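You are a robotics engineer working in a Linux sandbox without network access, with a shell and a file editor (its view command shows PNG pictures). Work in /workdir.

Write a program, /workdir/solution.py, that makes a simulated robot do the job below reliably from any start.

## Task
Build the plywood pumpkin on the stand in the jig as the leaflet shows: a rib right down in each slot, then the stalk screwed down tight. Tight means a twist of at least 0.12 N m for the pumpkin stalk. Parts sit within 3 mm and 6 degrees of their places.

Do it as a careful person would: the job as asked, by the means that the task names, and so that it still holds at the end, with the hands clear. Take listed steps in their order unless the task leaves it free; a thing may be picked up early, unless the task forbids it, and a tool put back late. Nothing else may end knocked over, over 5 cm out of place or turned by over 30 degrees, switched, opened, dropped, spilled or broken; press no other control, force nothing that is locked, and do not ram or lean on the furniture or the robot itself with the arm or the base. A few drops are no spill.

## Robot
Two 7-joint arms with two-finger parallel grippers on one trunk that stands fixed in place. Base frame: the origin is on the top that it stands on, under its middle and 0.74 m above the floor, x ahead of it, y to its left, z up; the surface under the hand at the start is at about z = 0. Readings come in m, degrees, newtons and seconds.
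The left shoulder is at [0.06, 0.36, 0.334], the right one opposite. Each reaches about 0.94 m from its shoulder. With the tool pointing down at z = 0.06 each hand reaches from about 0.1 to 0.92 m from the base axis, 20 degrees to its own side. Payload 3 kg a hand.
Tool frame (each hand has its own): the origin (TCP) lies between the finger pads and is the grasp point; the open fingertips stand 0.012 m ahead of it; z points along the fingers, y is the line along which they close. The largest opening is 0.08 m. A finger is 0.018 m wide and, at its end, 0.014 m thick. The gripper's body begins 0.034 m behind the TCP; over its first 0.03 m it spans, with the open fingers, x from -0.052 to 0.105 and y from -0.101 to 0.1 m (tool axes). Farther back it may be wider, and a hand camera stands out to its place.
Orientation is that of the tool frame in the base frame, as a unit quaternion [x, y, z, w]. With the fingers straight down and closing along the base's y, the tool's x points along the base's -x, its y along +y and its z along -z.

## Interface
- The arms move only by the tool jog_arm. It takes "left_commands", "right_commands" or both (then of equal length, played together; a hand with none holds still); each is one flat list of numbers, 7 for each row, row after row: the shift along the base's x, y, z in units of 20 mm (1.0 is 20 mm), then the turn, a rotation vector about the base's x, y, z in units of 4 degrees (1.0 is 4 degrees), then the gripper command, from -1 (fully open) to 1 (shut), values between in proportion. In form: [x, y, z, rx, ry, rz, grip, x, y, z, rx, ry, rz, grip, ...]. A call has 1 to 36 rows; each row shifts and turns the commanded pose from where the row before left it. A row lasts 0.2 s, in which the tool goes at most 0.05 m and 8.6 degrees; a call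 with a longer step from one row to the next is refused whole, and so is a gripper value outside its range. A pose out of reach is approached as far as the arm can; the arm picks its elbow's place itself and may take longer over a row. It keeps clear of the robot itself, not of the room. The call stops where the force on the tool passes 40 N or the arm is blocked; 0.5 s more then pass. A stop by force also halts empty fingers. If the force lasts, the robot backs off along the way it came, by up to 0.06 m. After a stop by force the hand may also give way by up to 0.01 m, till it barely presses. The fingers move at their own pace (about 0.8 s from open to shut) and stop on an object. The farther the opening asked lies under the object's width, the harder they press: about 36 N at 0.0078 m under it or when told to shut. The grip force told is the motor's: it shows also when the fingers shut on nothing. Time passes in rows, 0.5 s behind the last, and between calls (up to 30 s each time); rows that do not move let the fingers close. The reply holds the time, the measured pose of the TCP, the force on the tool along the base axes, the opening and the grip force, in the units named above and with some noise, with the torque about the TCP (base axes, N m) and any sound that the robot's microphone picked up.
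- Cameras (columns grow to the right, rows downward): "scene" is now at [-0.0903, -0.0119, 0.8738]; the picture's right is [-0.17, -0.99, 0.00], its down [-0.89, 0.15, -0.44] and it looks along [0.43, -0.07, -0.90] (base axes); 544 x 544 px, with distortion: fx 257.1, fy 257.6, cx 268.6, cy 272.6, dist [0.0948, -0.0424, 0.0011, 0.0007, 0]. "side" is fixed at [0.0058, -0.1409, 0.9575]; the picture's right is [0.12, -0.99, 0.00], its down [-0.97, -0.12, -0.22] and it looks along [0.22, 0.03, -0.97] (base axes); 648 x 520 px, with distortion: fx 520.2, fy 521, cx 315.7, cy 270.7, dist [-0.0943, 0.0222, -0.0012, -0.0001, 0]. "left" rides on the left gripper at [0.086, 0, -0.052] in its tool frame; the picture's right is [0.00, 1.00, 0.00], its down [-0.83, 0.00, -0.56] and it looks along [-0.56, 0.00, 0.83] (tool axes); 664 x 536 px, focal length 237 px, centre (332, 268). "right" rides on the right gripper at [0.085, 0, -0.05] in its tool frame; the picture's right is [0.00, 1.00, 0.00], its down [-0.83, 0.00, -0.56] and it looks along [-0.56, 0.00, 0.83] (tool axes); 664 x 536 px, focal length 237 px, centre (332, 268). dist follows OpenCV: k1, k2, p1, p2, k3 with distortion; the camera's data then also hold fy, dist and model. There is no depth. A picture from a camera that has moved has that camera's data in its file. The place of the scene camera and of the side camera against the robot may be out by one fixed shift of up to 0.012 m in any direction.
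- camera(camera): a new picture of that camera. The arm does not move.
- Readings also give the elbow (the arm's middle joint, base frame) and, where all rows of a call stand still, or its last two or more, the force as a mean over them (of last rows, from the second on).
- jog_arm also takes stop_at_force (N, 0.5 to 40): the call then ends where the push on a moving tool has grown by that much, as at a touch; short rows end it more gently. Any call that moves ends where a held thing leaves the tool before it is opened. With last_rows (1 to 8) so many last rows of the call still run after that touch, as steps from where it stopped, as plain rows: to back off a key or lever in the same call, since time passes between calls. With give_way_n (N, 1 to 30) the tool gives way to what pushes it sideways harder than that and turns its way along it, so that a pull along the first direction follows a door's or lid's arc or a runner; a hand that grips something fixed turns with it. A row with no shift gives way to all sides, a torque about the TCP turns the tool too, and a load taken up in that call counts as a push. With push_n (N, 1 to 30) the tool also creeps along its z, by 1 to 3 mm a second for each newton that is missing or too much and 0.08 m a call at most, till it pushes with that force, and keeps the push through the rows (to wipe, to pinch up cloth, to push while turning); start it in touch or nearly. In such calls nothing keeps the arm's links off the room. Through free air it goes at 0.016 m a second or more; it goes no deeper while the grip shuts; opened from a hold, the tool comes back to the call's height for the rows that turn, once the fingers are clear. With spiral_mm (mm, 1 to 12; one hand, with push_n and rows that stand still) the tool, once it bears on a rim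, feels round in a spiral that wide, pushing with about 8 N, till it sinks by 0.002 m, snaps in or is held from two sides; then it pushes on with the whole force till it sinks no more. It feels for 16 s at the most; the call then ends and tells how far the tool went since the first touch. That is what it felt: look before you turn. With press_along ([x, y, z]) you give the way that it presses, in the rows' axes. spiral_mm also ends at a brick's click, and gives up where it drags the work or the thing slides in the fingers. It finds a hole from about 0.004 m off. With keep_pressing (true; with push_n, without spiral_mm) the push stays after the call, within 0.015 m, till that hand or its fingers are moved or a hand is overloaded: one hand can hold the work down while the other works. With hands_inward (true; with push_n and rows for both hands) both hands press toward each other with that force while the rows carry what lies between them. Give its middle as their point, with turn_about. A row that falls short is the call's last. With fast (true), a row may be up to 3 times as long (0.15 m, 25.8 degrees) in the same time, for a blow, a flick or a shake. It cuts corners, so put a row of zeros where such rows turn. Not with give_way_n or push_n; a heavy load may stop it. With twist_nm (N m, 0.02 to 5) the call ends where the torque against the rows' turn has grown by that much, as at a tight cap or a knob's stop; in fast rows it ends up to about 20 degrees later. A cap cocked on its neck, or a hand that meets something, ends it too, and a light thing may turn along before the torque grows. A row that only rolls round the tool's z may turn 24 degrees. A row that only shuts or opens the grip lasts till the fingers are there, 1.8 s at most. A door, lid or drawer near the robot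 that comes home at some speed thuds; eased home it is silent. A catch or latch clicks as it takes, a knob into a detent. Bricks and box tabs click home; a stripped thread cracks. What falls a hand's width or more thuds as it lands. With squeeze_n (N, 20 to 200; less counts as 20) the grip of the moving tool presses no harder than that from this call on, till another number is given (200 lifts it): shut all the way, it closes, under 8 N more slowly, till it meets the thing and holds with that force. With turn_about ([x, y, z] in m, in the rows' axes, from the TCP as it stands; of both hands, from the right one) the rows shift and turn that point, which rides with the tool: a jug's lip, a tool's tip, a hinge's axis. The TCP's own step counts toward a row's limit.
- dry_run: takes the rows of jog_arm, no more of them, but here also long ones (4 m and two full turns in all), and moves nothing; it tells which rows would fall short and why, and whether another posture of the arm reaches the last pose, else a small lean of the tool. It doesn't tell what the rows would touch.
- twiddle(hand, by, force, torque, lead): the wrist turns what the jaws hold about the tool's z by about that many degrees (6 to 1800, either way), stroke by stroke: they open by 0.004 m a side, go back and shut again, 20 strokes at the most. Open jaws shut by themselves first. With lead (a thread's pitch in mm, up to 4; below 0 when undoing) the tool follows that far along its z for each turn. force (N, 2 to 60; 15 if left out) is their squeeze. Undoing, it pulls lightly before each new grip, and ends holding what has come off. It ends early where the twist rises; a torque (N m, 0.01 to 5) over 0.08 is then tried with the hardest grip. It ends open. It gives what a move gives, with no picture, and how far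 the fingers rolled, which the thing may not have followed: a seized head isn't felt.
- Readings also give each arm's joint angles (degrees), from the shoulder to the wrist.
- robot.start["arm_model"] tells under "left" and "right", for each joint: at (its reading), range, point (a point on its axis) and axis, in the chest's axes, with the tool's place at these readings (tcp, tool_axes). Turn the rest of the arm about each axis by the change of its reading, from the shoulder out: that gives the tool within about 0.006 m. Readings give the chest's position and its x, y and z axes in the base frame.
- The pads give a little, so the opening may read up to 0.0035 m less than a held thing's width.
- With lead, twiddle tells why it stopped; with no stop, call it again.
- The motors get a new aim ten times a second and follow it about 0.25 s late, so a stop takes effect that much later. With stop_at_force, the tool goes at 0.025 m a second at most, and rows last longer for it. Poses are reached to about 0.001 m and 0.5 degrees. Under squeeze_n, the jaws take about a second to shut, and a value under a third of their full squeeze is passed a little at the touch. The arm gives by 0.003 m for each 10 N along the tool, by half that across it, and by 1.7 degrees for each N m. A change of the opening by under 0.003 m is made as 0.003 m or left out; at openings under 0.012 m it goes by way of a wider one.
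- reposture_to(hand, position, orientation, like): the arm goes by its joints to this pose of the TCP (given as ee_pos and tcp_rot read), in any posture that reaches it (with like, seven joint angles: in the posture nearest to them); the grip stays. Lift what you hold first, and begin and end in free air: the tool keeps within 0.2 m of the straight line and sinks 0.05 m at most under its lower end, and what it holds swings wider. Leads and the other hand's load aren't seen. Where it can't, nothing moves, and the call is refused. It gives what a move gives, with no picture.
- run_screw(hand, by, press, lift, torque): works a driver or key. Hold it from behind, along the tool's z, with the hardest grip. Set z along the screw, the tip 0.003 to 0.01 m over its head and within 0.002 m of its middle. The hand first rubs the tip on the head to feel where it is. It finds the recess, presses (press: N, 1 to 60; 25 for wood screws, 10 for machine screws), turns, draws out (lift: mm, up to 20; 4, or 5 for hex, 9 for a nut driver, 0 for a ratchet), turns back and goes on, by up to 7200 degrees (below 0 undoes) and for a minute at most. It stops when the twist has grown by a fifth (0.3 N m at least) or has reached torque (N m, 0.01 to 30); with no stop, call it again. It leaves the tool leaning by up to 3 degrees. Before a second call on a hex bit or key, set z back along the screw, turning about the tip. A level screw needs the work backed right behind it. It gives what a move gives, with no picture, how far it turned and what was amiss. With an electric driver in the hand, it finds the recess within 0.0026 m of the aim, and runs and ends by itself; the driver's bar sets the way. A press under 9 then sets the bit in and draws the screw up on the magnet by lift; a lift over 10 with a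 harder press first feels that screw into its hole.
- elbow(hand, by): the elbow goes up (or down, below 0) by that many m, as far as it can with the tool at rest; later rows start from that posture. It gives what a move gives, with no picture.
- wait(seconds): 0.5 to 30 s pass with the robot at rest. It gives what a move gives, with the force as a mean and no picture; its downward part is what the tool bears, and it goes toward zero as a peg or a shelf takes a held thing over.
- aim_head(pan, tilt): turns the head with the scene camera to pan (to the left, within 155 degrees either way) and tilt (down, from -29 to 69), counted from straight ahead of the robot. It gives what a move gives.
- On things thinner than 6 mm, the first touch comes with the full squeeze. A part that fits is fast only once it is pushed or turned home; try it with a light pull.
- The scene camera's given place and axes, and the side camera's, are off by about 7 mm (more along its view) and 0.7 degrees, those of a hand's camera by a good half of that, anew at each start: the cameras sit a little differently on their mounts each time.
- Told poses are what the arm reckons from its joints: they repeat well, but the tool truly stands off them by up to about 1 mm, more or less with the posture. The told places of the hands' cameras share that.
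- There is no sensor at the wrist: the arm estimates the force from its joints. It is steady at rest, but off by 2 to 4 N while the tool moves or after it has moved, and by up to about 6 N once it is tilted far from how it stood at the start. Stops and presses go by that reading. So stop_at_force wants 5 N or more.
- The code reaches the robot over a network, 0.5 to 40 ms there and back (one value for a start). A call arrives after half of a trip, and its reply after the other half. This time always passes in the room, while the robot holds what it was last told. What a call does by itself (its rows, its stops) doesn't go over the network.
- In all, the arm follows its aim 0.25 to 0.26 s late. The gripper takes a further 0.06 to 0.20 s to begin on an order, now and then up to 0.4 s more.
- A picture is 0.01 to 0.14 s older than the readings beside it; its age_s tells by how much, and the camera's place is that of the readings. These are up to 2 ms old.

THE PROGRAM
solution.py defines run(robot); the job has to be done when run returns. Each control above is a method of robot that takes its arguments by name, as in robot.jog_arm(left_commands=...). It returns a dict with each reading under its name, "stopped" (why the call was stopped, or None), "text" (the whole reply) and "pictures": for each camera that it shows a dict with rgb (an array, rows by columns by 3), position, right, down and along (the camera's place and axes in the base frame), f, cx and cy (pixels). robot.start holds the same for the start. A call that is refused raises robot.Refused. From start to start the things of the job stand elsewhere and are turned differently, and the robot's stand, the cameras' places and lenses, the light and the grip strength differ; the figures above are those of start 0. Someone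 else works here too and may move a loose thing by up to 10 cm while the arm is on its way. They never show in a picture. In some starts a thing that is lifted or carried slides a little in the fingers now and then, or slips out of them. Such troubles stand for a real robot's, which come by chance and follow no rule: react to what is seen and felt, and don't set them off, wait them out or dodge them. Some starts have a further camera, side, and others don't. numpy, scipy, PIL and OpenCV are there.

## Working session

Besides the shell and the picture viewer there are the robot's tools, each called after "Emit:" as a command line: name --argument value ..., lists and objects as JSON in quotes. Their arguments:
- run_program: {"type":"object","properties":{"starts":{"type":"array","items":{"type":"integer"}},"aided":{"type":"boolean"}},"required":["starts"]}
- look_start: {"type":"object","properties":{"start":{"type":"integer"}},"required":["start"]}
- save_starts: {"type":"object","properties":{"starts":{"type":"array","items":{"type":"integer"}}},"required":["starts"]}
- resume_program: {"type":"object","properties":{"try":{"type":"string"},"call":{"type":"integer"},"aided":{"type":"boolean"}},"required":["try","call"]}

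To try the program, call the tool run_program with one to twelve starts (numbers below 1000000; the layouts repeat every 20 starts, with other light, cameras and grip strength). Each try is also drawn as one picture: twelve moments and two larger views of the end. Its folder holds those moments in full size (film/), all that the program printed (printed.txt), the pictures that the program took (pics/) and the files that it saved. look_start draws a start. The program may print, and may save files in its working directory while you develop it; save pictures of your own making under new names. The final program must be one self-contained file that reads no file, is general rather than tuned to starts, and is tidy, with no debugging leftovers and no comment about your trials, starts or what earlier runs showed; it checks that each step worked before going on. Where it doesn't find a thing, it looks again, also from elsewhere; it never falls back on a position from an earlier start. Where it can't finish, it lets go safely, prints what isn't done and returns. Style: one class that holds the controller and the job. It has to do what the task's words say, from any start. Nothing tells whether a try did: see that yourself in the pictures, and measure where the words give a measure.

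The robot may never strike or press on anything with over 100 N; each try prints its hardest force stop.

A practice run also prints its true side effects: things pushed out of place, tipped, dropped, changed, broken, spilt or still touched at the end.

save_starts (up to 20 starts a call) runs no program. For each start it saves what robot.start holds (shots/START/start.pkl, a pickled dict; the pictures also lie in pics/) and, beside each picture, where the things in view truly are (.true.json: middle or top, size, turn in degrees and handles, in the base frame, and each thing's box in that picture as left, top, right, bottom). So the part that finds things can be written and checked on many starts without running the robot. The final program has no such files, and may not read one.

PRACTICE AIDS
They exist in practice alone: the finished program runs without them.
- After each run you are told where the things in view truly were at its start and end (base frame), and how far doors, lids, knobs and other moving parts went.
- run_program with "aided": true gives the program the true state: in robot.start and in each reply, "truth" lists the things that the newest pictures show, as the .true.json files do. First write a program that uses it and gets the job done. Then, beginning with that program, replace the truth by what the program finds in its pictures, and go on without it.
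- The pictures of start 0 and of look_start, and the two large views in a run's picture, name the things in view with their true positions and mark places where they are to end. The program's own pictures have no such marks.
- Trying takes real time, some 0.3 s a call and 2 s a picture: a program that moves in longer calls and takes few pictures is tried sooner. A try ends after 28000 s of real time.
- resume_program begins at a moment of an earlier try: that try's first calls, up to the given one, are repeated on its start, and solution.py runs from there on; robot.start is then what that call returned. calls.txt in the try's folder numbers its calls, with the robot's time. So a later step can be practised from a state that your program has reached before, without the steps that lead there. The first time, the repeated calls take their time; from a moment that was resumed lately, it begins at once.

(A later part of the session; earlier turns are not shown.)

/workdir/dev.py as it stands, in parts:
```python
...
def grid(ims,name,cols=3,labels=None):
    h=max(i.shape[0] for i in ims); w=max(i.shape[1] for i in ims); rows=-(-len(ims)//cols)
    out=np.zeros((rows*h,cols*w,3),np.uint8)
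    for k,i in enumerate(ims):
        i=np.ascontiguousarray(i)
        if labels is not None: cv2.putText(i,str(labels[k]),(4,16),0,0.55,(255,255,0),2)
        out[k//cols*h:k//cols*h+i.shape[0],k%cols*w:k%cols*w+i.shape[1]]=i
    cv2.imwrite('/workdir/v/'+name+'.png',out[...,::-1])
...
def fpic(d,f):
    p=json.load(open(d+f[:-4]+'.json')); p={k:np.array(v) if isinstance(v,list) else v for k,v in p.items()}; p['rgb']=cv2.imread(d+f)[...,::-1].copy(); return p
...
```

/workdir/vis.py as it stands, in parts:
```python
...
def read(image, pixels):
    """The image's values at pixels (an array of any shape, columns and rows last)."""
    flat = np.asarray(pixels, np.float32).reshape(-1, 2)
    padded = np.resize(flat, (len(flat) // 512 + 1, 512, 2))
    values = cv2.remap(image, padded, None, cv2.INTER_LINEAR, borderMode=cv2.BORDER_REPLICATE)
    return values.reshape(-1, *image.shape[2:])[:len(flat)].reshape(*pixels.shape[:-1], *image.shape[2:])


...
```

```bash
cd /workdir && sed -n 196,400p vis.py; sed -n 478,500p vis.py; sed -n 725,810p vis.py
```

```text
    outline = (outline + [opening / MM / 2, 0]) * [side, 1]
    return prism([outline], -12, 12, (), pose_of(rotation=np.array([[0, 0, 1], [1, 0, 0], [0, 1, 0.0]])))


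# ---------------------------------------------------------------- pictures

TABLE_TINT = np.array([-0.135, 0, -0.135])


def white_of(picture):
    """The log colour of a grey as light as the table. The gripper's grey body, in the lowest rows, is a first guess."""
    guess = np.log(np.median(picture['rgb'][-14:, 100:-100], (0, 1)) + 8.0)
    greys = np.log(cv2.blur(np.asarray(picture['rgb'][:445], np.float32), (5, 5)) + 8).reshape(-1, 3) - TABLE_TINT
    tints = (greys - guess) - (greys - guess)[:, 1:2]
    table = greys[(np.abs(tints).max(1) < 0.16) & (np.abs(tints.sum(1)) < 0.12)]
    return np.median(table, 0) if len(table) > len(greys) / 20 else guess - 0.5


def ramp(values, low, high):
    return ((values - low) / (high - low)).clip(0, 1).astype(np.float32)


def place_of(picture):
    axes = np.stack([picture['right'], picture['down'], picture['along']], 1)
    return pose_of(picture['position'], Rotation.from_matrix(axes).as_matrix())


def make_view(picture, arm, told, tool, opening):
    """A hand camera's picture, cut off above the gripper's body, with maps of the colours that matter."""
    rgb = cv2.GaussianBlur(np.asarray(picture['rgb'][:445], np.float32), (0, 0), 0.6)
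    red, green, blue = np.moveaxis(np.log(cv2.GaussianBlur(rgb, (0, 0), 0.6) + 8) - arm.white, 2, 0)
    orange = ramp(red - green, 0.38, 0.52)
    yellow = green - blue - 0.2 * green.clip(-0.3, 0.6)  # a patch of sunlight is both brighter and yellower
    view = Record(rgb=rgb, arm=arm, told=told, error=np.zeros(6), f=picture['f'],
                  centre=np.array([picture['cx'], picture['cy']], float), tool=tool,
                  hand=Record(shape=[finger(1, opening), finger(-1, opening)], pose=tool),
                  light=green.astype(np.float32), orange=orange, wood=ramp(red - green, 0.0, 0.08) * (1 - orange),
                  olive=ramp(yellow, 0.24, 0.34) * ramp(green - red, -0.03, 0.03),
                  table=ramp(2 * green - red - blue, 0.1, 0.18) * ramp(green - red, 0, 0.06) * ramp(yellow, 0.36, 0.28))
    view.clear = 1 - outline_of(view, camera_of(view), [view.hand])
    view.clear[[0, -1]] = view.clear[:, [0, -1]] = 0
    return view


def camera_of(view):
    return nudged(nudged(view.told, view.arm.mount), view.error)


def draw_solid(mask, corners):
    """Fills in a solid, given the pixels of the corners of its two faces."""
    low, high = np.rint(corners.clip(-2000, 2000) * 8).astype(np.int32)
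    cv2.fillPoly(mask, [low], 1, shift=3)
    for face in np.stack([low, high, np.roll(high, 1, 0), np.roll(low, 1, 0)], 1):
        cv2.fillConvexPoly(mask, face, 1, shift=3)
    return cv2.fillPoly(mask, [high], 1, shift=3)


def outline_of(view, camera, things):
    """A map that is 1 where the things stand in the picture."""
    covered = np.zeros(view.rgb.shape[:2], np.uint8)
    for thing in things:
        for solid in thing.shape:
            corners = apply(thing.pose, solid.corners)
            if ((corners - camera[:3, 3]) @ camera[:3, 2]).min() > 0.005:
                draw_solid(covered, project(view, camera, corners))
    return covered.astype(np.float32)


def project(view, camera, points):
    local = (points - camera[:3, 3]) @ camera[:3, :3]
    return local[..., :2] / local[..., 2:].clip(1e-3) * view.f + view.centre


def in_picture(view, pixels, margin=4):
    rows, columns = view.rgb.shape[:2]
    return ((pixels > margin) & (pixels < [columns - 1 - margin, rows - 1 - margin])).all(-1)


def read(image, pixels):
    """The image's values at pixels (an array of any shape, columns and rows last)."""
    flat = np.asarray(pixels, np.float32).reshape(-1, 2)
    padded = np.resize(flat, (len(flat) // 512 + 1, 512, 2))
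    values = cv2.remap(image, padded, None, cv2.INTER_LINEAR, borderMode=cv2.BORDER_REPLICATE)
    return values.reshape(-1, *image.shape[2:])[:len(flat)].reshape(*pixels.shape[:-1], *image.shape[2:])


def visible(points, eye, things):
    seen = np.ones(len(points), bool)
    for thing in things:
        for solid in thing.shape:
            seen[seen] = ~hidden_by(solid, thing.pose, points[seen], eye)
    return seen


def visible_edges(view, camera, thing, others):
    """The thing's edge samples that the view shows, and which of them lie on its silhouette."""
    samples = np.concatenate([solid.samples for solid in thing.shape])
    sight = apply(inverse(thing.pose), camera[:3, 3]) - samples[:, 0]
    sight /= np.linalg.norm(sight, axis=1, keepdims=True)
    first, second = (samples[:, 2] * sight).sum(1), (samples[:, 3] * sight).sum(1)
    sharp = (samples[:, 2] * samples[:, 3]).sum(1) < 0.87
    silhouette = (first > 0) != (second > 0)
    convex = (np.cross(samples[:, 2], samples[:, 3]) * samples[:, 1]).sum(1) > 0
    convex |= np.abs((samples[:, 2] * samples[:, 3]).sum(1)) < 1e-6
    keep = (silhouette & convex) | (sharp & (first > 0.2) & (second > 0.2))
    keep &= np.abs((samples[:, 1] * sight).sum(1)) < 0.97
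    keep &= in_picture(view, project(view, camera, apply(thing.pose, samples[:, 0])))
    keep[keep] = visible(apply(thing.pose, samples[keep, 0]), camera[:3, 3], [thing, view.hand] + others)
    return samples[keep], silhouette[keep]


def find_edges(view, camera, thing, others, reach):
    """For each visible edge sample, the likeliest edge in the picture across it, within reach pixels."""
    samples, silhouette = visible_edges(view, camera, thing, others)
    if not len(samples):
        return None
    pixels, ahead, beside = (project(view, camera, apply(thing.pose, samples[:, 0] + step * 1e-4))
                             for step in (0, samples[:, 1], samples[:, 2] + samples[:, 3]))
    along = ahead - pixels
    spacing = np.linalg.norm(along, axis=1) * 20
    along /= np.linalg.norm(along, axis=1, keepdims=True)
    across = along[:, ::-1] * [1, -1]
    across *= np.where((across * (beside - pixels)).sum(1) < 0, -1, 1)[:, None]
    steps = np.arange(-reach - 1.5, reach + 1.6, 0.5)
    line = pixels[:, None] + steps[:, None] * across[:, None]
    profile = sum(read(view.rgb, line + shift * along[:, None]) for shift in (-1, 0, 1)) / 3
    change = profile[:, 2:] - profile[:, :-2]
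    level = profile.mean((1, 2))[:, None] + 20
    strength = np.linalg.norm(change + 1.5 * (change - change.mean(2, keepdims=True)), axis=2) / level
    steps = steps[2:-2]
    before, middle, after = strength[:, :-2], strength[:, 1:-1], strength[:, 2:]
    merit = np.minimum(middle, 0.15 + 0.3 * middle) * np.exp(-0.5 * (steps / (0.7 * reach)) ** 2)
    best = np.where((middle >= before) & (middle > after), merit, 0).argmax(1)
    before, middle, after = (values[np.arange(len(best)), best] for values in (before, middle, after))
    found = (middle >= before) & (middle > after) & (middle > 0.05)
    distance = steps[best] + 0.25 * (before - after) / np.minimum(before - 2 * middle + after, -1e-9) * found
    share = np.minimum(spacing / 2, 1) * np.where(silhouette, 1, 0.5)
    return Record(points=samples[:, 0], across=across, pixels=pixels + distance[:, None] * across, share=share,
                  weight=found * share * np.minimum(middle / 0.25, 1), found=found, miss=-distance,
                  crosswise=silhouette & (np.abs(samples[:, 1, 1]) > 0.99))


def edge_equations(view, camera, thing, edges):
    """The edges' misses in pixels, and how they change with a nudge of the thing and of the camera."""
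    local = apply(inverse(camera) @ thing.pose, edges.points)
    miss = ((local[:, :2] / local[:, 2:] * view.f + view.centre - edges.pixels) * edges.across).sum(1)
    slope = np.c_[edges.across, -(edges.across * local[:, :2]).sum(1) / local[:, 2]] * view.f / local[:, 2:]
    own = slope @ (camera[:3, :3].T @ thing.pose[:3, :3])
    return miss, np.c_[own, np.cross(edges.points, own)], -np.c_[slope, np.cross(local, slope)]


def make_thing(shape, pose, shift_mm, turn_degrees, pivot=(0, 0, 0)):
    """A part that is expected at a pose, give or take a shift of its pivot and a turn about it."""
    return Record(shape=shape, pose=pose, expected=pose, belief=belief(shift_mm, turn_degrees, pivot),
                  match=0.0, seen=0.0, edges=[])


def match_of(thing):
    return thing.match if thing else 0.0


def fit(views, things, others=(), reaches=(4, 3, 2), calibrate=False):
    """Moves the things till their edges meet those in the pictures.

    Leaves in each thing's .match the share of its visible edges that were found where they should be.
    With calibrate, the camera's mount and each view's own small error are fitted too.
    """
    count = len(things)
    beliefs = [thing.belief for thing in things]
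    beliefs += [belief(5, 0.5)] + [belief(0.25, 0.04)] * len(views) if calibrate else []
    found = []
    for reach in reaches:
        found = [(v, t, find_edges(view, camera_of(view), thing,
                                   [other for other in [*things, *others] if other is not thing], reach))
                 for v, view in enumerate(views) for t, thing in enumerate(things)]
        found = [entry for entry in found if entry[2]]
        for scale in np.array([0.5, 0.3, 0.2, 0.2]) * reach:
            state = [offset(thing.expected, thing.pose) for thing in things]
            state += [views[0].arm.mount] + [view.error for view in views] if calibrate else []
            normal = block_diag(*beliefs)
            pull = normal @ np.concatenate(state)
            for v, t, edges in found:
                edges.miss, by_thing, by_camera = edge_equations(views[v], camera_of(views[v]), things[t], edges)
                weight = edges.weight / (1 + (edges.miss / scale) ** 2) ** 2 / (scale + 0.3) ** 2
                blocks = np.array([t, count, count + 1 + v] if calibrate else [t])
                index = (blocks[:, None] * 6 + np.arange(6)).ravel()
                slopes = np.c_[by_thing, by_camera, by_camera][:, :len(index)]
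                normal[np.ix_(index, index)] += slopes.T @ (slopes * weight[:, None])
                pull[index] += slopes.T @ (weight * edges.miss)
            step = -np.linalg.solve(normal, pull).reshape(-1, 6)
            for thing, change in zip(things, step):
                thing.pose = nudged(thing.pose, change)
            if calibrate:
                views[0].arm.mount = views[0].arm.mount + step[count]
                for view, change in zip(views, step[count + 1:]):
                    view.error = view.error + change
    for t, thing in enumerate(things):
        thing.edges = [edges for _, index, edges in found if index == t]
        thing.seen = sum(edges.share.sum() for edges in thing.edges)
        met = sum(edges.share[edges.found & (np.abs(edges.miss) < 0.8)].sum() for edges in thing.edges)
        thing.match = met / (thing.seen + 5)


# ---------------------------------------------------------------- free space



# ---------------------------------------------------------------- finding the parts

def colour_at(views, colour, points):
    """How well the views that show the points agree that they have that colour (a map for each view)."""
    total = count = 0
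    for view, image in zip(views, colour):
        pixels = project(view, camera_of(view), points)
        shown = read(view.clear, pixels)
        total, count = total + shown * read(image, pixels), count + shown
    return total / np.maximum(count, min(len(views), 2))


def peaks(score, count, radius):
    """The indices of the highest local maxima, at least radius cells apart."""
    score = score.copy()
    for _ in range(count):
        index = np.unravel_index(score.argmax(), score.shape)
        yield index
        cv2.circle(score, (int(index[1]), int(index[0])), radius, float(score.min()), -1)




def ring(radius, height, count):
    return np.c_[circle(radius, count), np.full(count, height)] * MM


DISC_POINTS = ring(21, 4, 16)
PEG_POINTS = np.vstack([ring(7, height, 5) for height in (20, 27, 34, 40)])


def fit_stalk(views, pose, others, shift_mm, tilt_degrees, reaches=(5, 3, 2)):
    """Fits the stalk near a pose, trying every turn of its six-sided peg. None if it is not there."""
    tilt = [*np.broadcast_to(tilt_degrees, 2), 15]
    tries = [make_thing(STALK, pose, shift_mm, tilt) for _ in range(3)]
    for stalk, angle in zip(tries, (0, 20, -20)):
        stalk.pose = pose @ spin(angle)
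        fit(views, [stalk], others, reaches)
    stalk = max(tries, key=match_of)
    peg = Record(shape=STALK[1:], pose=stalk.pose)
    stalk.disc = colour_share(views, stalk, DISC_POINTS, 'olive', [peg, *others])
    stalk.peg = colour_share(views, stalk, PEG_POINTS, 'wood', [Record(shape=STALK[:1], pose=stalk.pose), *others])
    sunk = apply(stalk.pose, np.vstack([DISC_POINTS, PEG_POINTS]))[:, 2].min() < -0.004
    return stalk if stalk.match > 0.45 and stalk.disc > 0.4 and stalk.peg > 0.55 and not sunk else None


def stalk_score(views):
    """A function that tells how well poses of the stalk cover the stalk's colours in the views."""
    maps = [(view, camera_of(view), (2 * view.olive - 1) * (1 - view.wood) * view.clear,
             (view.wood - 0.7) * (1 - view.olive) * view.clear) for view in views]
    return lambda poses: [sum(overlap(view, camera, STALK[0], pose, disc) + overlap(view, camera, STALK[3], pose, peg)
                              for view, camera, disc, peg in maps) for pose in poses]


# The stalk with its rim on something low, leaning against something higher, and lying on its side.
TIPPED_STALKS = [pose_of([-back * MM, 0, height * MM], turn([0, 1, 0], tilt))
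                 for back, height, tilt in ((0, 6, 13), (5, 14, 32), (12, 23.6, 109))]


def stalk_places(views, grid, others):
    """The likeliest places in the grid: a patch of olive that stands out from its surroundings, with wood at hand."""
    printed = [other for other in others if other.shape is LEAFLET]
    olive = np.maximum(*(colour_at(views, [view.olive for view in views], points)
                         * (clearance(points[..., None, :], printed, 0.1) > grid[0, 0, 2] / 2)
                         for points in (grid + 0.003 * UP, grid + 0.024 * UP)))
    pegs = grid + 0.02 * UP
    wood = colour_at(views, [view.wood for view in views], pegs) * (clearance(pegs[..., None, :], others) > 0.006)
    merit = ((cv2.GaussianBlur(olive, (0, 0), 7) - cv2.GaussianBlur(olive, (0, 0), 20))
             * ramp(cv2.GaussianBlur(wood, (0, 0), 7), 0, 0.12))
    return [pose_of(grid[index]) for index in peaks(merit, 4, 25) if merit[index] > 0.025]


def find_stalk(views, middle, half, others):
    """The stalk, standing or lying, on the table or on top of something. None if the views do not show it."""
    score, stalks = stalk_score(views), [None]
    for level in (0, 0.02, 0.12, 0.05, 0.085):
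        for place in stalk_places(views, table_grid(middle, half, level), others):
            standing = climb(score, [place], [0, 0, 0], [7, 7, 4 * (level > 0)], 0, rounds=6, count=16)[0]
            stalks.append(fit_stalk(views, standing, others, [4, 4, 4 if level else 0.5], 2 if level else 0.3))
            for rest in TIPPED_STALKS if match_of(stalks[-1]) < 0.7 else ():
                starts = [pose @ spin(yaw) @ rest for pose, yaw in product((place, standing), range(0, 360, 20))]
                guess = climb(score, starts, [0, 0, 0], 6, [10, 10, 0], count=50, keep=10)[0]
                tipped = fit_stalk(views, guess, others, 4, 8)
                stalks += [tipped, tipped and fit_stalk(views, tipped.pose, others, 4, 8)]
            if max(map(match_of, stalks)) >= 0.7:
                return max(stalks, key=match_of)
    return max(stalks, key=match_of)
```

```bash
cd /workdir && cat > t60.py <<'E'
exec(open('dev.py').read())
d='/workdir/runs/051_start203/'
calls=[l.split() for l in open(d+'calls.txt')]
cam=[int(c[0]) for c in calls if c[3]=='camera']
fs=sorted((f for f in os.listdir(d+'pics') if f.endswith('.png') and not f.startswith('000')),key=lambda f:int(f.split('_')[0]))
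assert len(fs)==len(cam)
m=dict(zip(cam,fs))
sel=[c for c in cam if 270<c<430]
print([(c,m[c]) for c in sel])
grid([cv2.resize(fpic(d+'pics/',m[c])['rgb'],None,fx=.5,fy=.5,interpolation=cv2.INTER_AREA) for c in sel[:20]],'a',5,[f'{c} {m[c]}' for c in sel[:20]])
E
python t60.py
```

```text
[(275, '305_left.png'), (280, '311_left.png'), (286, '318_left.png'), (291, '323_left.png'), (296, '329_left.png'), (301, '334_left.png'), (306, '339_left.png'), (311, '345_left.png'), (316, '350_left.png'), (321, '355_left.png'), (327, '361_left.png'), (333, '368_left.png'), (338, '373_left.png'), (343, '378_left.png'), (349, '384_left.png'), (354, '390_left.png'), (361, '397_right.png'), (367, '403_right.png'), (372, '408_right.png'), (377, '413_right.png'), (382, '419_right.png'), (387, '424_right.png'), (392, '429_right.png'), (397, '435_right.png'), (403, '441_right.png'), (408, '446_right.png'), (415, '454_left.png'), (421, '460_left.png'), (426, '465_left.png')]
```

View /workdir/v/a.png

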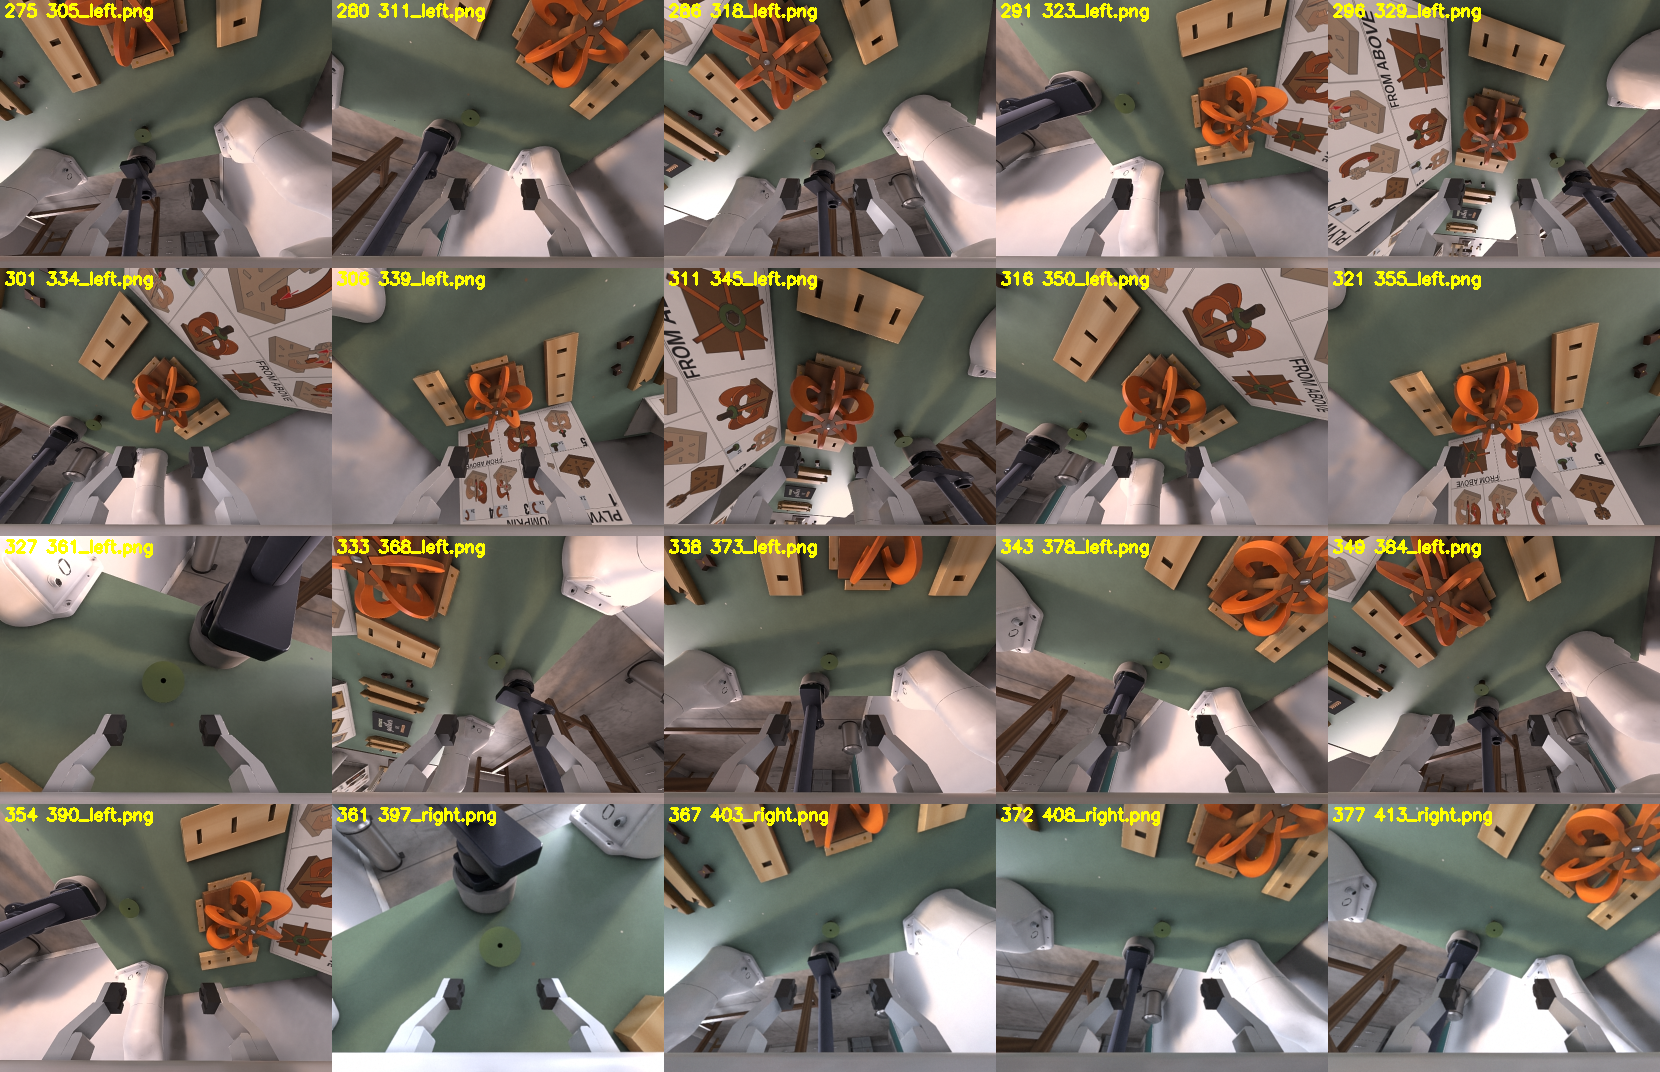

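```bash
cd /workdir && cat > t60.py <<'E'
exec(open('dev.py').read())
d='/workdir/runs/051_start203/'
calls=[l.split() for l in open(d+'calls.txt')]
cam=[int(c[0]) for c in calls if c[3]=='camera']
fs=sorted((f for f in os.listdir(d+'pics') if f.endswith('.png') and not f.startswith('000')),key=lambda f:int(f.split('_')[0]))
m=dict(zip(cam,fs))
sel=[c for c in cam if 235<c<281]
print([(c,m[c]) for c in sel])
grid([cv2.resize(fpic(d+'pics/',m[c])['rgb'],None,fx=.7,fy=.7,interpolation=cv2.INTER_AREA) for c in sel[:20]],'a',4,[f'{c} {m[c]}' for c in sel[:20]])
for c in sel: print(c, np.round(fpic(d+'pics/',m[c])['position'],3))
E
python t60.py; sed -n 250,275p runs/051_start203/calls.txt; cat hold.py | sed -n 1,200p; sed -n 178,190p vis.py
```

```text
[(236, '264_left.png'), (241, '269_left.png'), (247, '276_left.png'), (252, '281_left.png'), (258, '288_left.png'), (264, '294_left.png'), (275, '305_left.png'), (280, '311_left.png')]
236 [ 0.47  -0.031  0.272]
241 [ 0.224 -0.096  0.271]
247 [ 0.287 -0.166  0.332]
252 [ 0.27  -0.04   0.332]
258 [ 0.154 -0.205  0.134]
264 [ 0.153 -0.205  0.123]
275 [ 0.287 -0.166  0.331]
280 [ 0.27  -0.039  0.332]
250 300.2 s reposture_to
251 300.2 s dry_run
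252 300.2 s camera
253 306.1 s dry_run
254 306.2 s dry_run
255 309.1 s reposture_to
256 309.1 s dry_run
257 310.4 s jog_arm
258 310.5 s camera
259 311.3 s jog_arm
260 314.0 s jog_arm
261 315.1 s jog_arm
262 316.3 s jog_arm
263 318.7 s jog_arm
264 318.7 s camera
265 318.8 s dry_run
266 318.8 s dry_run
267 320.3 s jog_arm
268 321.5 s jog_arm
269 322.6 s jog_arm
270 322.7 s dry_run
271 322.7 s dry_run
272 322.7 s dry_run
273 324.6 s reposture_to
274 324.7 s dry_run
275 324.7 s camera


# ---------------------------------------------------------------- the hand, and the ways it can hold the parts

def hand_pose(position, yaw, lean=0.0):
    """Fingers down, looking toward the heading yaw; a positive lean lifts the camera's side."""
    return pose_of(position, turn(UP, yaw) @ np.diag([-1.0, 1.0, -1.0]) @ turn([0, 1, 0], lean))


def lean_of(pose):
    return np.arccos(np.clip(-pose[..., 2, 2], -1, 1)) / DEG


def raised(pose, height):
    return shifted(pose, height * UP)


def backed(pose, distance):
    return pose @ pose_of([0, 0, -distance])


def way(start, goal, step, step_degrees):
    """Poses in even steps from start to goal."""
    shift, angle = (goal - start)[:3, 3], Rotation.from_matrix(goal[:3, :3] @ start[:3, :3].T).as_rotvec()
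    count = int(max(np.linalg.norm(shift) / step, np.linalg.norm(angle) / DEG / step_degrees)) + 1
    return [pose_of(start[:3, 3] + part * shift, Rotation.from_rotvec(part * angle).as_matrix() @ start[:3, :3])
            for part in np.arange(1, count + 1) / count]


def block(xs, ys, zs, pitch=3.2):
    """Points (m) along the edges of a block given in mm, and in slanted rows on its faces, so no rib fits between."""
    axes = [np.linspace(low, high, int((high - low) / pitch) + 2) for low, high in (xs, ys, zs)]
    index = np.indices([len(axis) for axis in axes]).reshape(3, -1).T
    faces = ((index == 0) | (index == index.max(0))).sum(1)
    index = index[(faces > 1) | ((faces == 1) & (index @ [1, 3, 4] % 11 == 0))]
    return np.stack([axis[column] for axis, column in zip(axes, index.T)], 1) * MM


# The hand's body in two tiers, the block on its back, the camera, the camera's arm and the wrist.
HAND_BODY = np.vstack([block((-24, 24), (-105, 105), (-70, -32)), block((-29, 29), (-107, 107), (-140, -78), 4.5),
                       block((-56, -30), (-22, 22), (-82, -29)), block((66, 112), (-23, 23), (-80, -31)),
                       block((30, 60), (-12, 12), (-100, -52)), block((-50, 50), (-50, 50), (-270, -103), 7)])


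@cache
def hand_points(opening):
    """Points on the hand and wrist, a few mm outside them but for the fingers' ends."""
    inner = opening / MM / 2
    one = np.vstack([block((-9, 9), (inner - 3, inner + 17), (4, 12)),
                     block((-12, 12), (inner - 3, inner + 19), (-10, 2), 4),
                     block((-13, 13), (inner - 3, inner + 33), (-34, -16), 4)])
    return np.vstack([HAND_BODY, one, one * [1, -1, 1]])


OPENINGS = NARROW, MEDIUM, WIDE, WIDEST = 0.024, 0.036, 0.044, 0.062
# Along the rib's band: x and z in mm, the direction across the band in degrees, and its width in mm.
SPINE = [(21, 110.6, 90, 13), (44, 113, 90, 23), (58, 110.5, 58, 27), (68, 99, 32, 27), (73, 85, 13, 27),
         (74, 72, 0, 27), (72, 57.5, -12, 27), (66, 42.5, -30, 27), (44.5, 25, 90, 31), (44.5, 11, 0, 20)]


def face_hold(x, z, yaw, lean, cost):
    """The tool in the rib's axes, with a finger on each face."""
    return Record(pose=hand_pose([x * MM, 0, z * MM], yaw, lean), opening=NARROW, widths=(0.004, 0.012), cost=cost,
                  touch=0)


def edge_hold(x, z, across, width, skew, face, flip, lean):
    """The tool in the rib's axes, coming from one face, with the fingertips on the two edges of the band."""
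    closing = flip * np.array([np.cos((across + skew) * DEG), 0, np.sin((across + skew) * DEG)])
    inward = np.array([0, face, 0])
    rotation = np.stack([np.cross(closing, inward), closing, inward], 1) @ turn([0, 1, 0], lean)
    pad = np.array(list(product(range(-9, 10), [0], range(-5, 13)))) * MM @ rotation.T
    depth = pad @ inward
    touching = pad[depth > depth.max() - 7 * MM].mean(0)
    position = np.array([x, 0, z]) * MM - touching + inward * (touching @ inward + 3 * MM - depth.max())
    opening = next(opening for opening in OPENINGS if opening / MM > min(width + abs(skew) / 2 + 8, 43))
    return Record(pose=pose_of(position, rotation), opening=opening, widths=(0.009, 0.04),
                  cost=6 + abs(z - 72) / 15 + abs(lean) / 20 + abs(skew) / 3, touch=0.003)


def stalk_hold(yaw, lean, height, back, opening, cost=0):
    """The tool in the stalk's axes, with the fingers on its peg or, lower down, on the rim of its disc."""
    return Record(pose=backed(hand_pose(height * MM * UP, yaw, lean), back * MM), opening=opening, touch=0,
                  widths=(0.018, 0.03) if height > 3 else (0.042, 0.056),
                  cost=cost + (lean != 0) * 10 + abs(lean) / 8 + abs(height - 28) / 6 + back / 4)


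# Holds from which a rib can go into its slot. The camera sees a rib best from the side of its tongue (yaw 0).
TOP_HOLDS = [face_hold(x, z, yaw, lean, abs(lean) / 8 + yaw / 30 + (z - 101) / 6) for (x, z), yaw, lean
             in product([(59, 101), (54, 108), (49, 114)], (0, 180), (0, -7, 7, -14, 14, -24, 24))]
OTHER_HOLDS = ([face_hold(x, z, yaw, lean, 6) for (x, z, *_), yaw, lean in product(SPINE, (0, 180), range(0, 360, 15))]
               + [edge_hold(*place, *manner) for place, *manner
                  in product(SPINE, (0, 24, -24), (1, -1), (1, -1), (0, 12, -12, 22, -22, 34, -34, 45, -45))])
STALK_HOLDS = ([stalk_hold(yaw, 0, 28, 0, WIDE) for yaw in range(0, 360, 15)]
               + [stalk_hold(yaw, lean, height, 0, WIDE) for yaw, lean, height
                  in product(range(0, 360, 15), (12, -12, 22, -22, 32, -32), (30, 36))]
               + [stalk_hold(yaw + roll, sign * lean, *place, abs(roll) / 6) for yaw, roll, sign, lean, place
                  in product((0, 180), (0, 18, -18, 36, -36), (1, -1), range(45, 140, 8),
                             [(25, 0, MEDIUM), (25, 5, MEDIUM), (34, 5, MEDIUM), (1.4, 8, WIDEST)])])

# In the axes of a hand that holds a rib: where the other hand sees its face, and the room it may take after a slide.
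VIEWPOINTS = [inverse(hand_pose(0, 0)) @ hand_pose(-0.03 * UP, yaw, -46) @ pose_of([0.065, 0, -0.172])
              for yaw in (90, -90)]
SLID_RIM = block((-70, 70), (-4, 4), (0, 120), 5)
RIB_RIM = RIB[0].samples[::3, 0]
RIB_CORE = np.array([[x, 0, z] for x, z, *_ in SPINE[:-1]]) * MM
STALK_RIM = np.vstack([ring(25, 0, 18), ring(12, 42, 6)])
STALK_CORE = np.array([[0, 0, 1.4], [0, 0, 22], [0, 0, 34]]) * MM
# Shut fingers that bear with the lowest edge of their ends on the origin, and the room that a hand wants round a part.
PRESSES = [Record(pose=hand_pose(0, yaw, lean) @ pose_of([0.009 * np.sign(lean), 0, -0.012]),
                  opening=0, cost=abs(lean) / 10)
           for yaw, lean in product(range(0, 360, 20), (0, 18, -18, 34, -34, 48, 62))]
HAND_ROOM = np.vstack([ring(radius, height, 24) for radius, height in product((30, 55, 80, 110), (8, 50, 90))])
RACK = [prism([box(13, 82, -33, 33)], 0, 20.5, [])]
JIG = [prism([box(-85, 85, -50, 50)], 0, 12, []), prism([box(-50, 50, -85, 85)], 0, 12, [])]


def takers(pose, opening, room=0.007):
    """The top holds that the other hand has room for while one hand is at this pose in the rib's axes."""
    giver = cKDTree(apply(pose, hand_points(opening)))
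    for hold in TOP_HOLDS:
        if giver.query(apply(hold.pose, hand_points(hold.opening)), distance_upper_bound=room)[0].min() > room:
            yield hold


def meeting(left, right):
    """The turn of a rib that makes two tools, given in its axes, come down on it from the left and from the right."""
    up, leftward = (v / np.linalg.norm(v) for v in (-(left + right)[:3, 2], (right - left)[:3, 2]))
    return np.stack([np.cross(leftward, up), leftward, up])


def flat_in_fingers(held):
    """A rib's pose in the tool's axes, once shutting fingers have squared it up; small leans are left as they are."""
    normal = held[:3, 1] * np.sign(held[1, 1])
    if abs(held[1, 1]) > np.cos(1.5 * DEG) and abs(inverse(held)[1, 3]) < 1 * MM:
        return held
    squared = pose_of(rotation=Rotation.align_vectors([[0, 1, 0]], [normal])[0].as_matrix()) @ held
    return shifted(squared, [0, -squared[1, 3], 0])
SLOTTED_RIB = RIB + [prism([box(15, 80, -25, 25)], 0, 20.5, [])]
TENON, RIB_MIDDLE, TONGUE = np.array([[44.5, 0, 15], [60, 0, 72], [18, 0, 110]]) * MM
STAND = stand_shape()
STALK = [prism([circle(25.05)], 0, 2.8, ['top', 'bottom']),
         prism([circle(15.0, 6, 3.5)], 7.9, 8.9, ['bottom']),
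         prism([circle(12.0, 6)], 2.8, 14.0, []),
         prism([circle(12.0, 6)], 14.0, 38.3, ['sides']),
         prism([circle(11.55, 6, -3.5)], 38.3, 41.7, ['top'])]


LEAFLET_FACE = pose_of([0, 0, 4 * MM], turn([0, 1, 0], -60))
LEAFLET = [prism([box(0, 300, -210, 210)], -4, 0, ['top'], LEAFLET_FACE, pitch=8),
           prism([[[4, 0], [193, 0], [151, 255]]], -208, 208, [], RIB_PLANE)]
```

View /workdir/v/a.png

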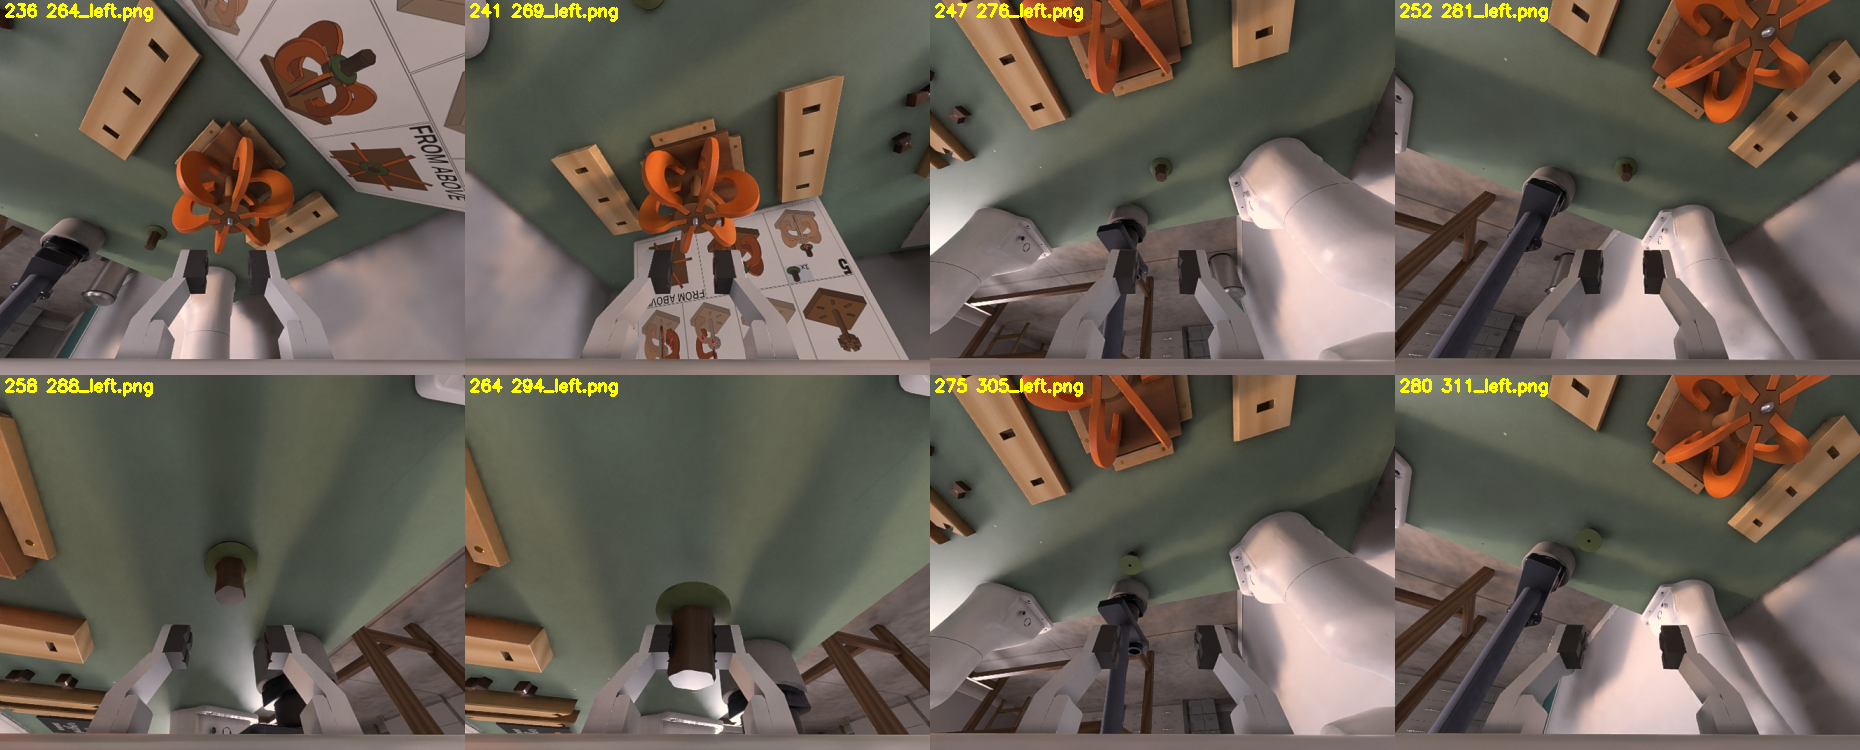

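```bash
cd /workdir
cat res.py r2.py; cat foot.py; sed -n 552,612p vis.py; cat t58.py par.sh
```

```text
def run(robot):
    import sys; sys.path.insert(0, '/workdir'); sys.dont_write_bytecode = True
    import dev, cov
    dev.note = lambda *a: None
    real = np.array(robot.start['left_ee_pos'])
    b, L = RESUME(cov, dev, robot)
    dev.note = note
    b.robot, b.state = robot, robot.start
    for arm in b.arms:
        arm.aim, arm.opening = b.tool(arm), max(0.024, round(robot.start[arm.name + '_gripper_width'], 3))
    b.survey = lambda: None
    b.run()
def RESUME(cov, dev, robot):
    b, L = cov.setup('034', 'start0', [30, 90, 150, 210, 270, 330], lambda r: False)
    for i in dev.cams(L):
        if 380 < i <= 472: dev.view(b, i)
    b.last_place = np.array([0.33, -0.19, 0]); b.arm = b.arms[0]
    b.stalk.pose = cov.P('[ 326.5 -194.1 21.7] [-0.3 0.2 28.2]')
    return b, L


import pickle, traceback, warnings
warnings.simplefilter('ignore')
np.set_printoptions(suppress=True, linewidth=200, legacy='1.25')
TRACE = []
def pp(T): return f"{np.round(T[:3,3]*1000,1)} {np.round(Rotation.from_matrix(T[:3,:3]).as_euler('xyz',degrees=True),1)}"
def pm(m): return f"{np.round(m[:3]*1000,1)} {np.round(m[3:]/DEG,1)}"
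def note(*a): TRACE.append('    ' + ' '.join(str(x) for x in a).replace('np.float64', ''))
class Spy:
    def __init__(s, r):
        s.r = r; s.start = r.start; s.Refused = r.Refused; s.log = []; s.n = 0; s.elbow = 0
    def __getattr__(s, name):
        def f(**k):
            try: r = getattr(s.r, name)(**k); s.n += 1
            except s.Refused as e: TRACE.append(f"  refused {name} {str(e)[:150]}"); raise
            c = dict(r)
            c['pictures'] = {n: {**p, 'rgb': cv2.imencode('.png', p['rgb'])[1]} for n, p in (r.get('pictures') or {}).items()}
            s.log.append((name, k, c))
            if name == 'dry_run':
                if 'every row' not in r['text']: TRACE.append(f"{s.n} dry no {r['text'][-130:]}") if 'another' not in r['text'] or len(next(iter(k.values()))) > 7 else 0
                return r
            if name == 'camera':
                TRACE.append(f"{s.n} cam"); return r
            h = k.get('hand') or ('left' if 'left_commands' in k else 'right' if 'right_commands' in k else 'left'); p = np.array(r[h + '_ee_pos']); R = Rotation.from_quat(r[h + '_tcp_rot']).as_matrix()
            t = [t for t in r.get('truth', []) if 'rib' in t['name'] or 'stalk' in t['name']]
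            t = min(t, key=lambda t: np.linalg.norm(np.array(t['centre']) - p), default=None)
            tt = f"| {t['name'][8:]} {np.round((np.array(t['centre'])-p)@R*1000).astype(int)} z{t['foot_top_z']} y{t['yaw']} t{t['tilt']}" if t and r[h + '_gripper_width'] < 0.026 and np.linalg.norm(np.array(t['centre']) - p) < 0.09 else ''
            ex = [l.replace('(left hand)','').replace('(right hand)','').replace('stopped in ','')[:60] for l in r['text'].split('\n') if not l.startswith(('hardest', 'stops so', 't:', 'left_', 'right_', 'chest', 'head', 'left joints', 'right joints', 'truth'))]
            s.elbow = min(s.elbow, r['right_elbow'][1])
            TRACE.append(f"{s.n} {name[:3]}{h[0]} t{r['t']} {np.round(p*1000,1)} w{r[h + '_gripper_width']} F{r[h + '_contact_force']} {[x for x in k if 'comm' not in x]} {ex} {tt}")
            return r
        return f
real_run = run
def run(robot):
    spy = Spy(robot)
    try:
        real_run(spy)
    except Exception:
        print(traceback.format_exc()[-900:])
    finally:
        open('trace.txt', 'w').write('\n'.join(TRACE) + '\n')
        pickle.dump((robot.start, spy.log), open('spy.pkl', 'wb'))
        print(spy.elbow, ' '.join([l.split()[0] for l in TRACE if l.startswith('    ') and l.split()[0].isupper() and l.split()[0] not in ('ON',)][:30]), 'pecks', sum(l.startswith('    gap') for l in TRACE))
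RIB_POINTS = inner_points(RIB[0], 6 * MM, 2 * MM)


def colour_share(views, thing, points, colour, others=()):
    """The share of a thing's points that have its colour, wherever nothing else stands before them."""
    points, values = apply(thing.pose, points), [np.zeros(3)]
    for view in views:
        camera = camera_of(view)
        pixels = project(view, camera, points)
        shown = in_picture(view, pixels) & visible(points, camera[:3, 3], [view.hand, *others])
        values.append(read(getattr(view, colour), pixels[shown]))
    return float(np.concatenate(values).mean())


def find_standing_ribs(views, middle, half, others):
    """The ribs that stand upright in slots."""
    heights = RIB_POINTS[:, 2].round(4)
    layers = [(colour_at(views, [view.orange for view in views], table_grid(middle, half, height)),
               RIB_POINTS[heights == height, :2] - [0.06, 0]) for height in np.unique(heights[heights > 0.025])[::2]]
    count = sum(len(points) for _, points in layers)

    def score(angle):
        return sum(correlate(image, turned(np.r_[points, points + [0, 0.012], points - [0, 0.012]], angle),
                             np.repeat([1, -0.3, -0.3], len(points))) for image, points in layers) / count

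    best, angles = best_turn((angle, score(angle)) for angle in range(0, 360, 6))
    grid, ribs = table_grid(middle, half, 0), []
    for index in peaks(best, 10, 18):
        pose = pose_of(grid[index], turn(UP, angles[index])) @ pose_of([-0.06, 0, 0])
        ribs.append(make_thing(SLOTTED_RIB, pose, [5, 5, 0.5], [1, 1, 5], TENON))
        fit(views, ribs[-1:], others, reaches=(6, 4, 3))
    ribs = [rib for rib in ribs if colour_share(views, rib, RIB_POINTS[heights > 0.025], 'orange', others) > 0.8]
    fit(views, ribs, others, reaches=(3, 2))
    return [rib for rib in ribs if rib.match > 0.55]


def overlap(view, camera, solid, pose, evidence):
    """The sum of the evidence over the pixels that a solid would cover."""
    corners = project(view, camera, apply(pose, solid.corners))
    x0, y0 = np.maximum(corners.min((0, 1)), 0).astype(int)
    x1, y1 = np.maximum(corners.max((0, 1)) + 2, 0).astype(int)
    patch = evidence[y0:y1, x0:x1]
    return patch[draw_solid(np.zeros(patch.shape, np.uint8), corners - [x0, y0]) > 0].sum() if patch.size else 0.0


def climb(score, poses, pivot, shift_mm, turn_degrees, rounds=10, count=100, keep=16):
    """A random search that starts from the poses and narrows in; gives the best few, the very best first."""
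    random, pivot, poses = np.random.default_rng(0), pose_of(pivot), np.array(poses)
    spread = np.r_[np.broadcast_to(shift_mm, 3) * MM, np.broadcast_to(turn_degrees, 3) * DEG]
    values = np.array(score(poses))
    for width, kept in zip(np.geomspace(1, 0.2, rounds), np.geomspace(keep, keep / 8 + 1, rounds)):
        best = np.argsort(-values)[:round(kept)]
        poses, values = poses[best], values[best]
        for _ in range(max(1, count // len(poses))):
            steps = random.normal(size=(len(poses), 6)) * spread * width
            tried = poses @ pivot @ poses_of(steps[:, :3], steps[:, 3:]) @ inverse(pivot)
            reached = np.array(score(tried))
            poses[reached > values], values = tried[reached > values], np.maximum(values, reached)
    return list(poses[np.argsort(-values)])


from dev import *
res=[]
for c in pickle.load(open(f'lost{sys.argv[1]}.pkl','rb')):
    V=[make_view(p,Record(white=white_of(p0),mount=m),told,tool,w) for p,p0,m,told,tool,w in c['views']]
    t0=time.time(); s=find_stalk(V,np.mean([v.tool[:3,3] for v in V],0),.35,[Record(shape=globals()[n],pose=p) for n,p in c['things']])
    e=c['truth'] and s and round(np.linalg.norm(apply(s.pose,[0,0,.021])-c['truth']['centre'])*1000)
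    res.append(f"{c['run'].replace('_start','/')}@{c['i']}:{match_of(s):.2f},{e}mm,{time.time()-t0:.0f}s")
print('  '.join(res))
#!/bin/sh
export OMP_NUM_THREADS=1 OPENBLAS_NUM_THREADS=1
timeout 570 python $1 0 > o0.txt 2>&1 & timeout 570 python $1 1 > o1.txt 2>&1; wait; cat o0.txt o1.txt | tail -40 | cut -c1-1500
```

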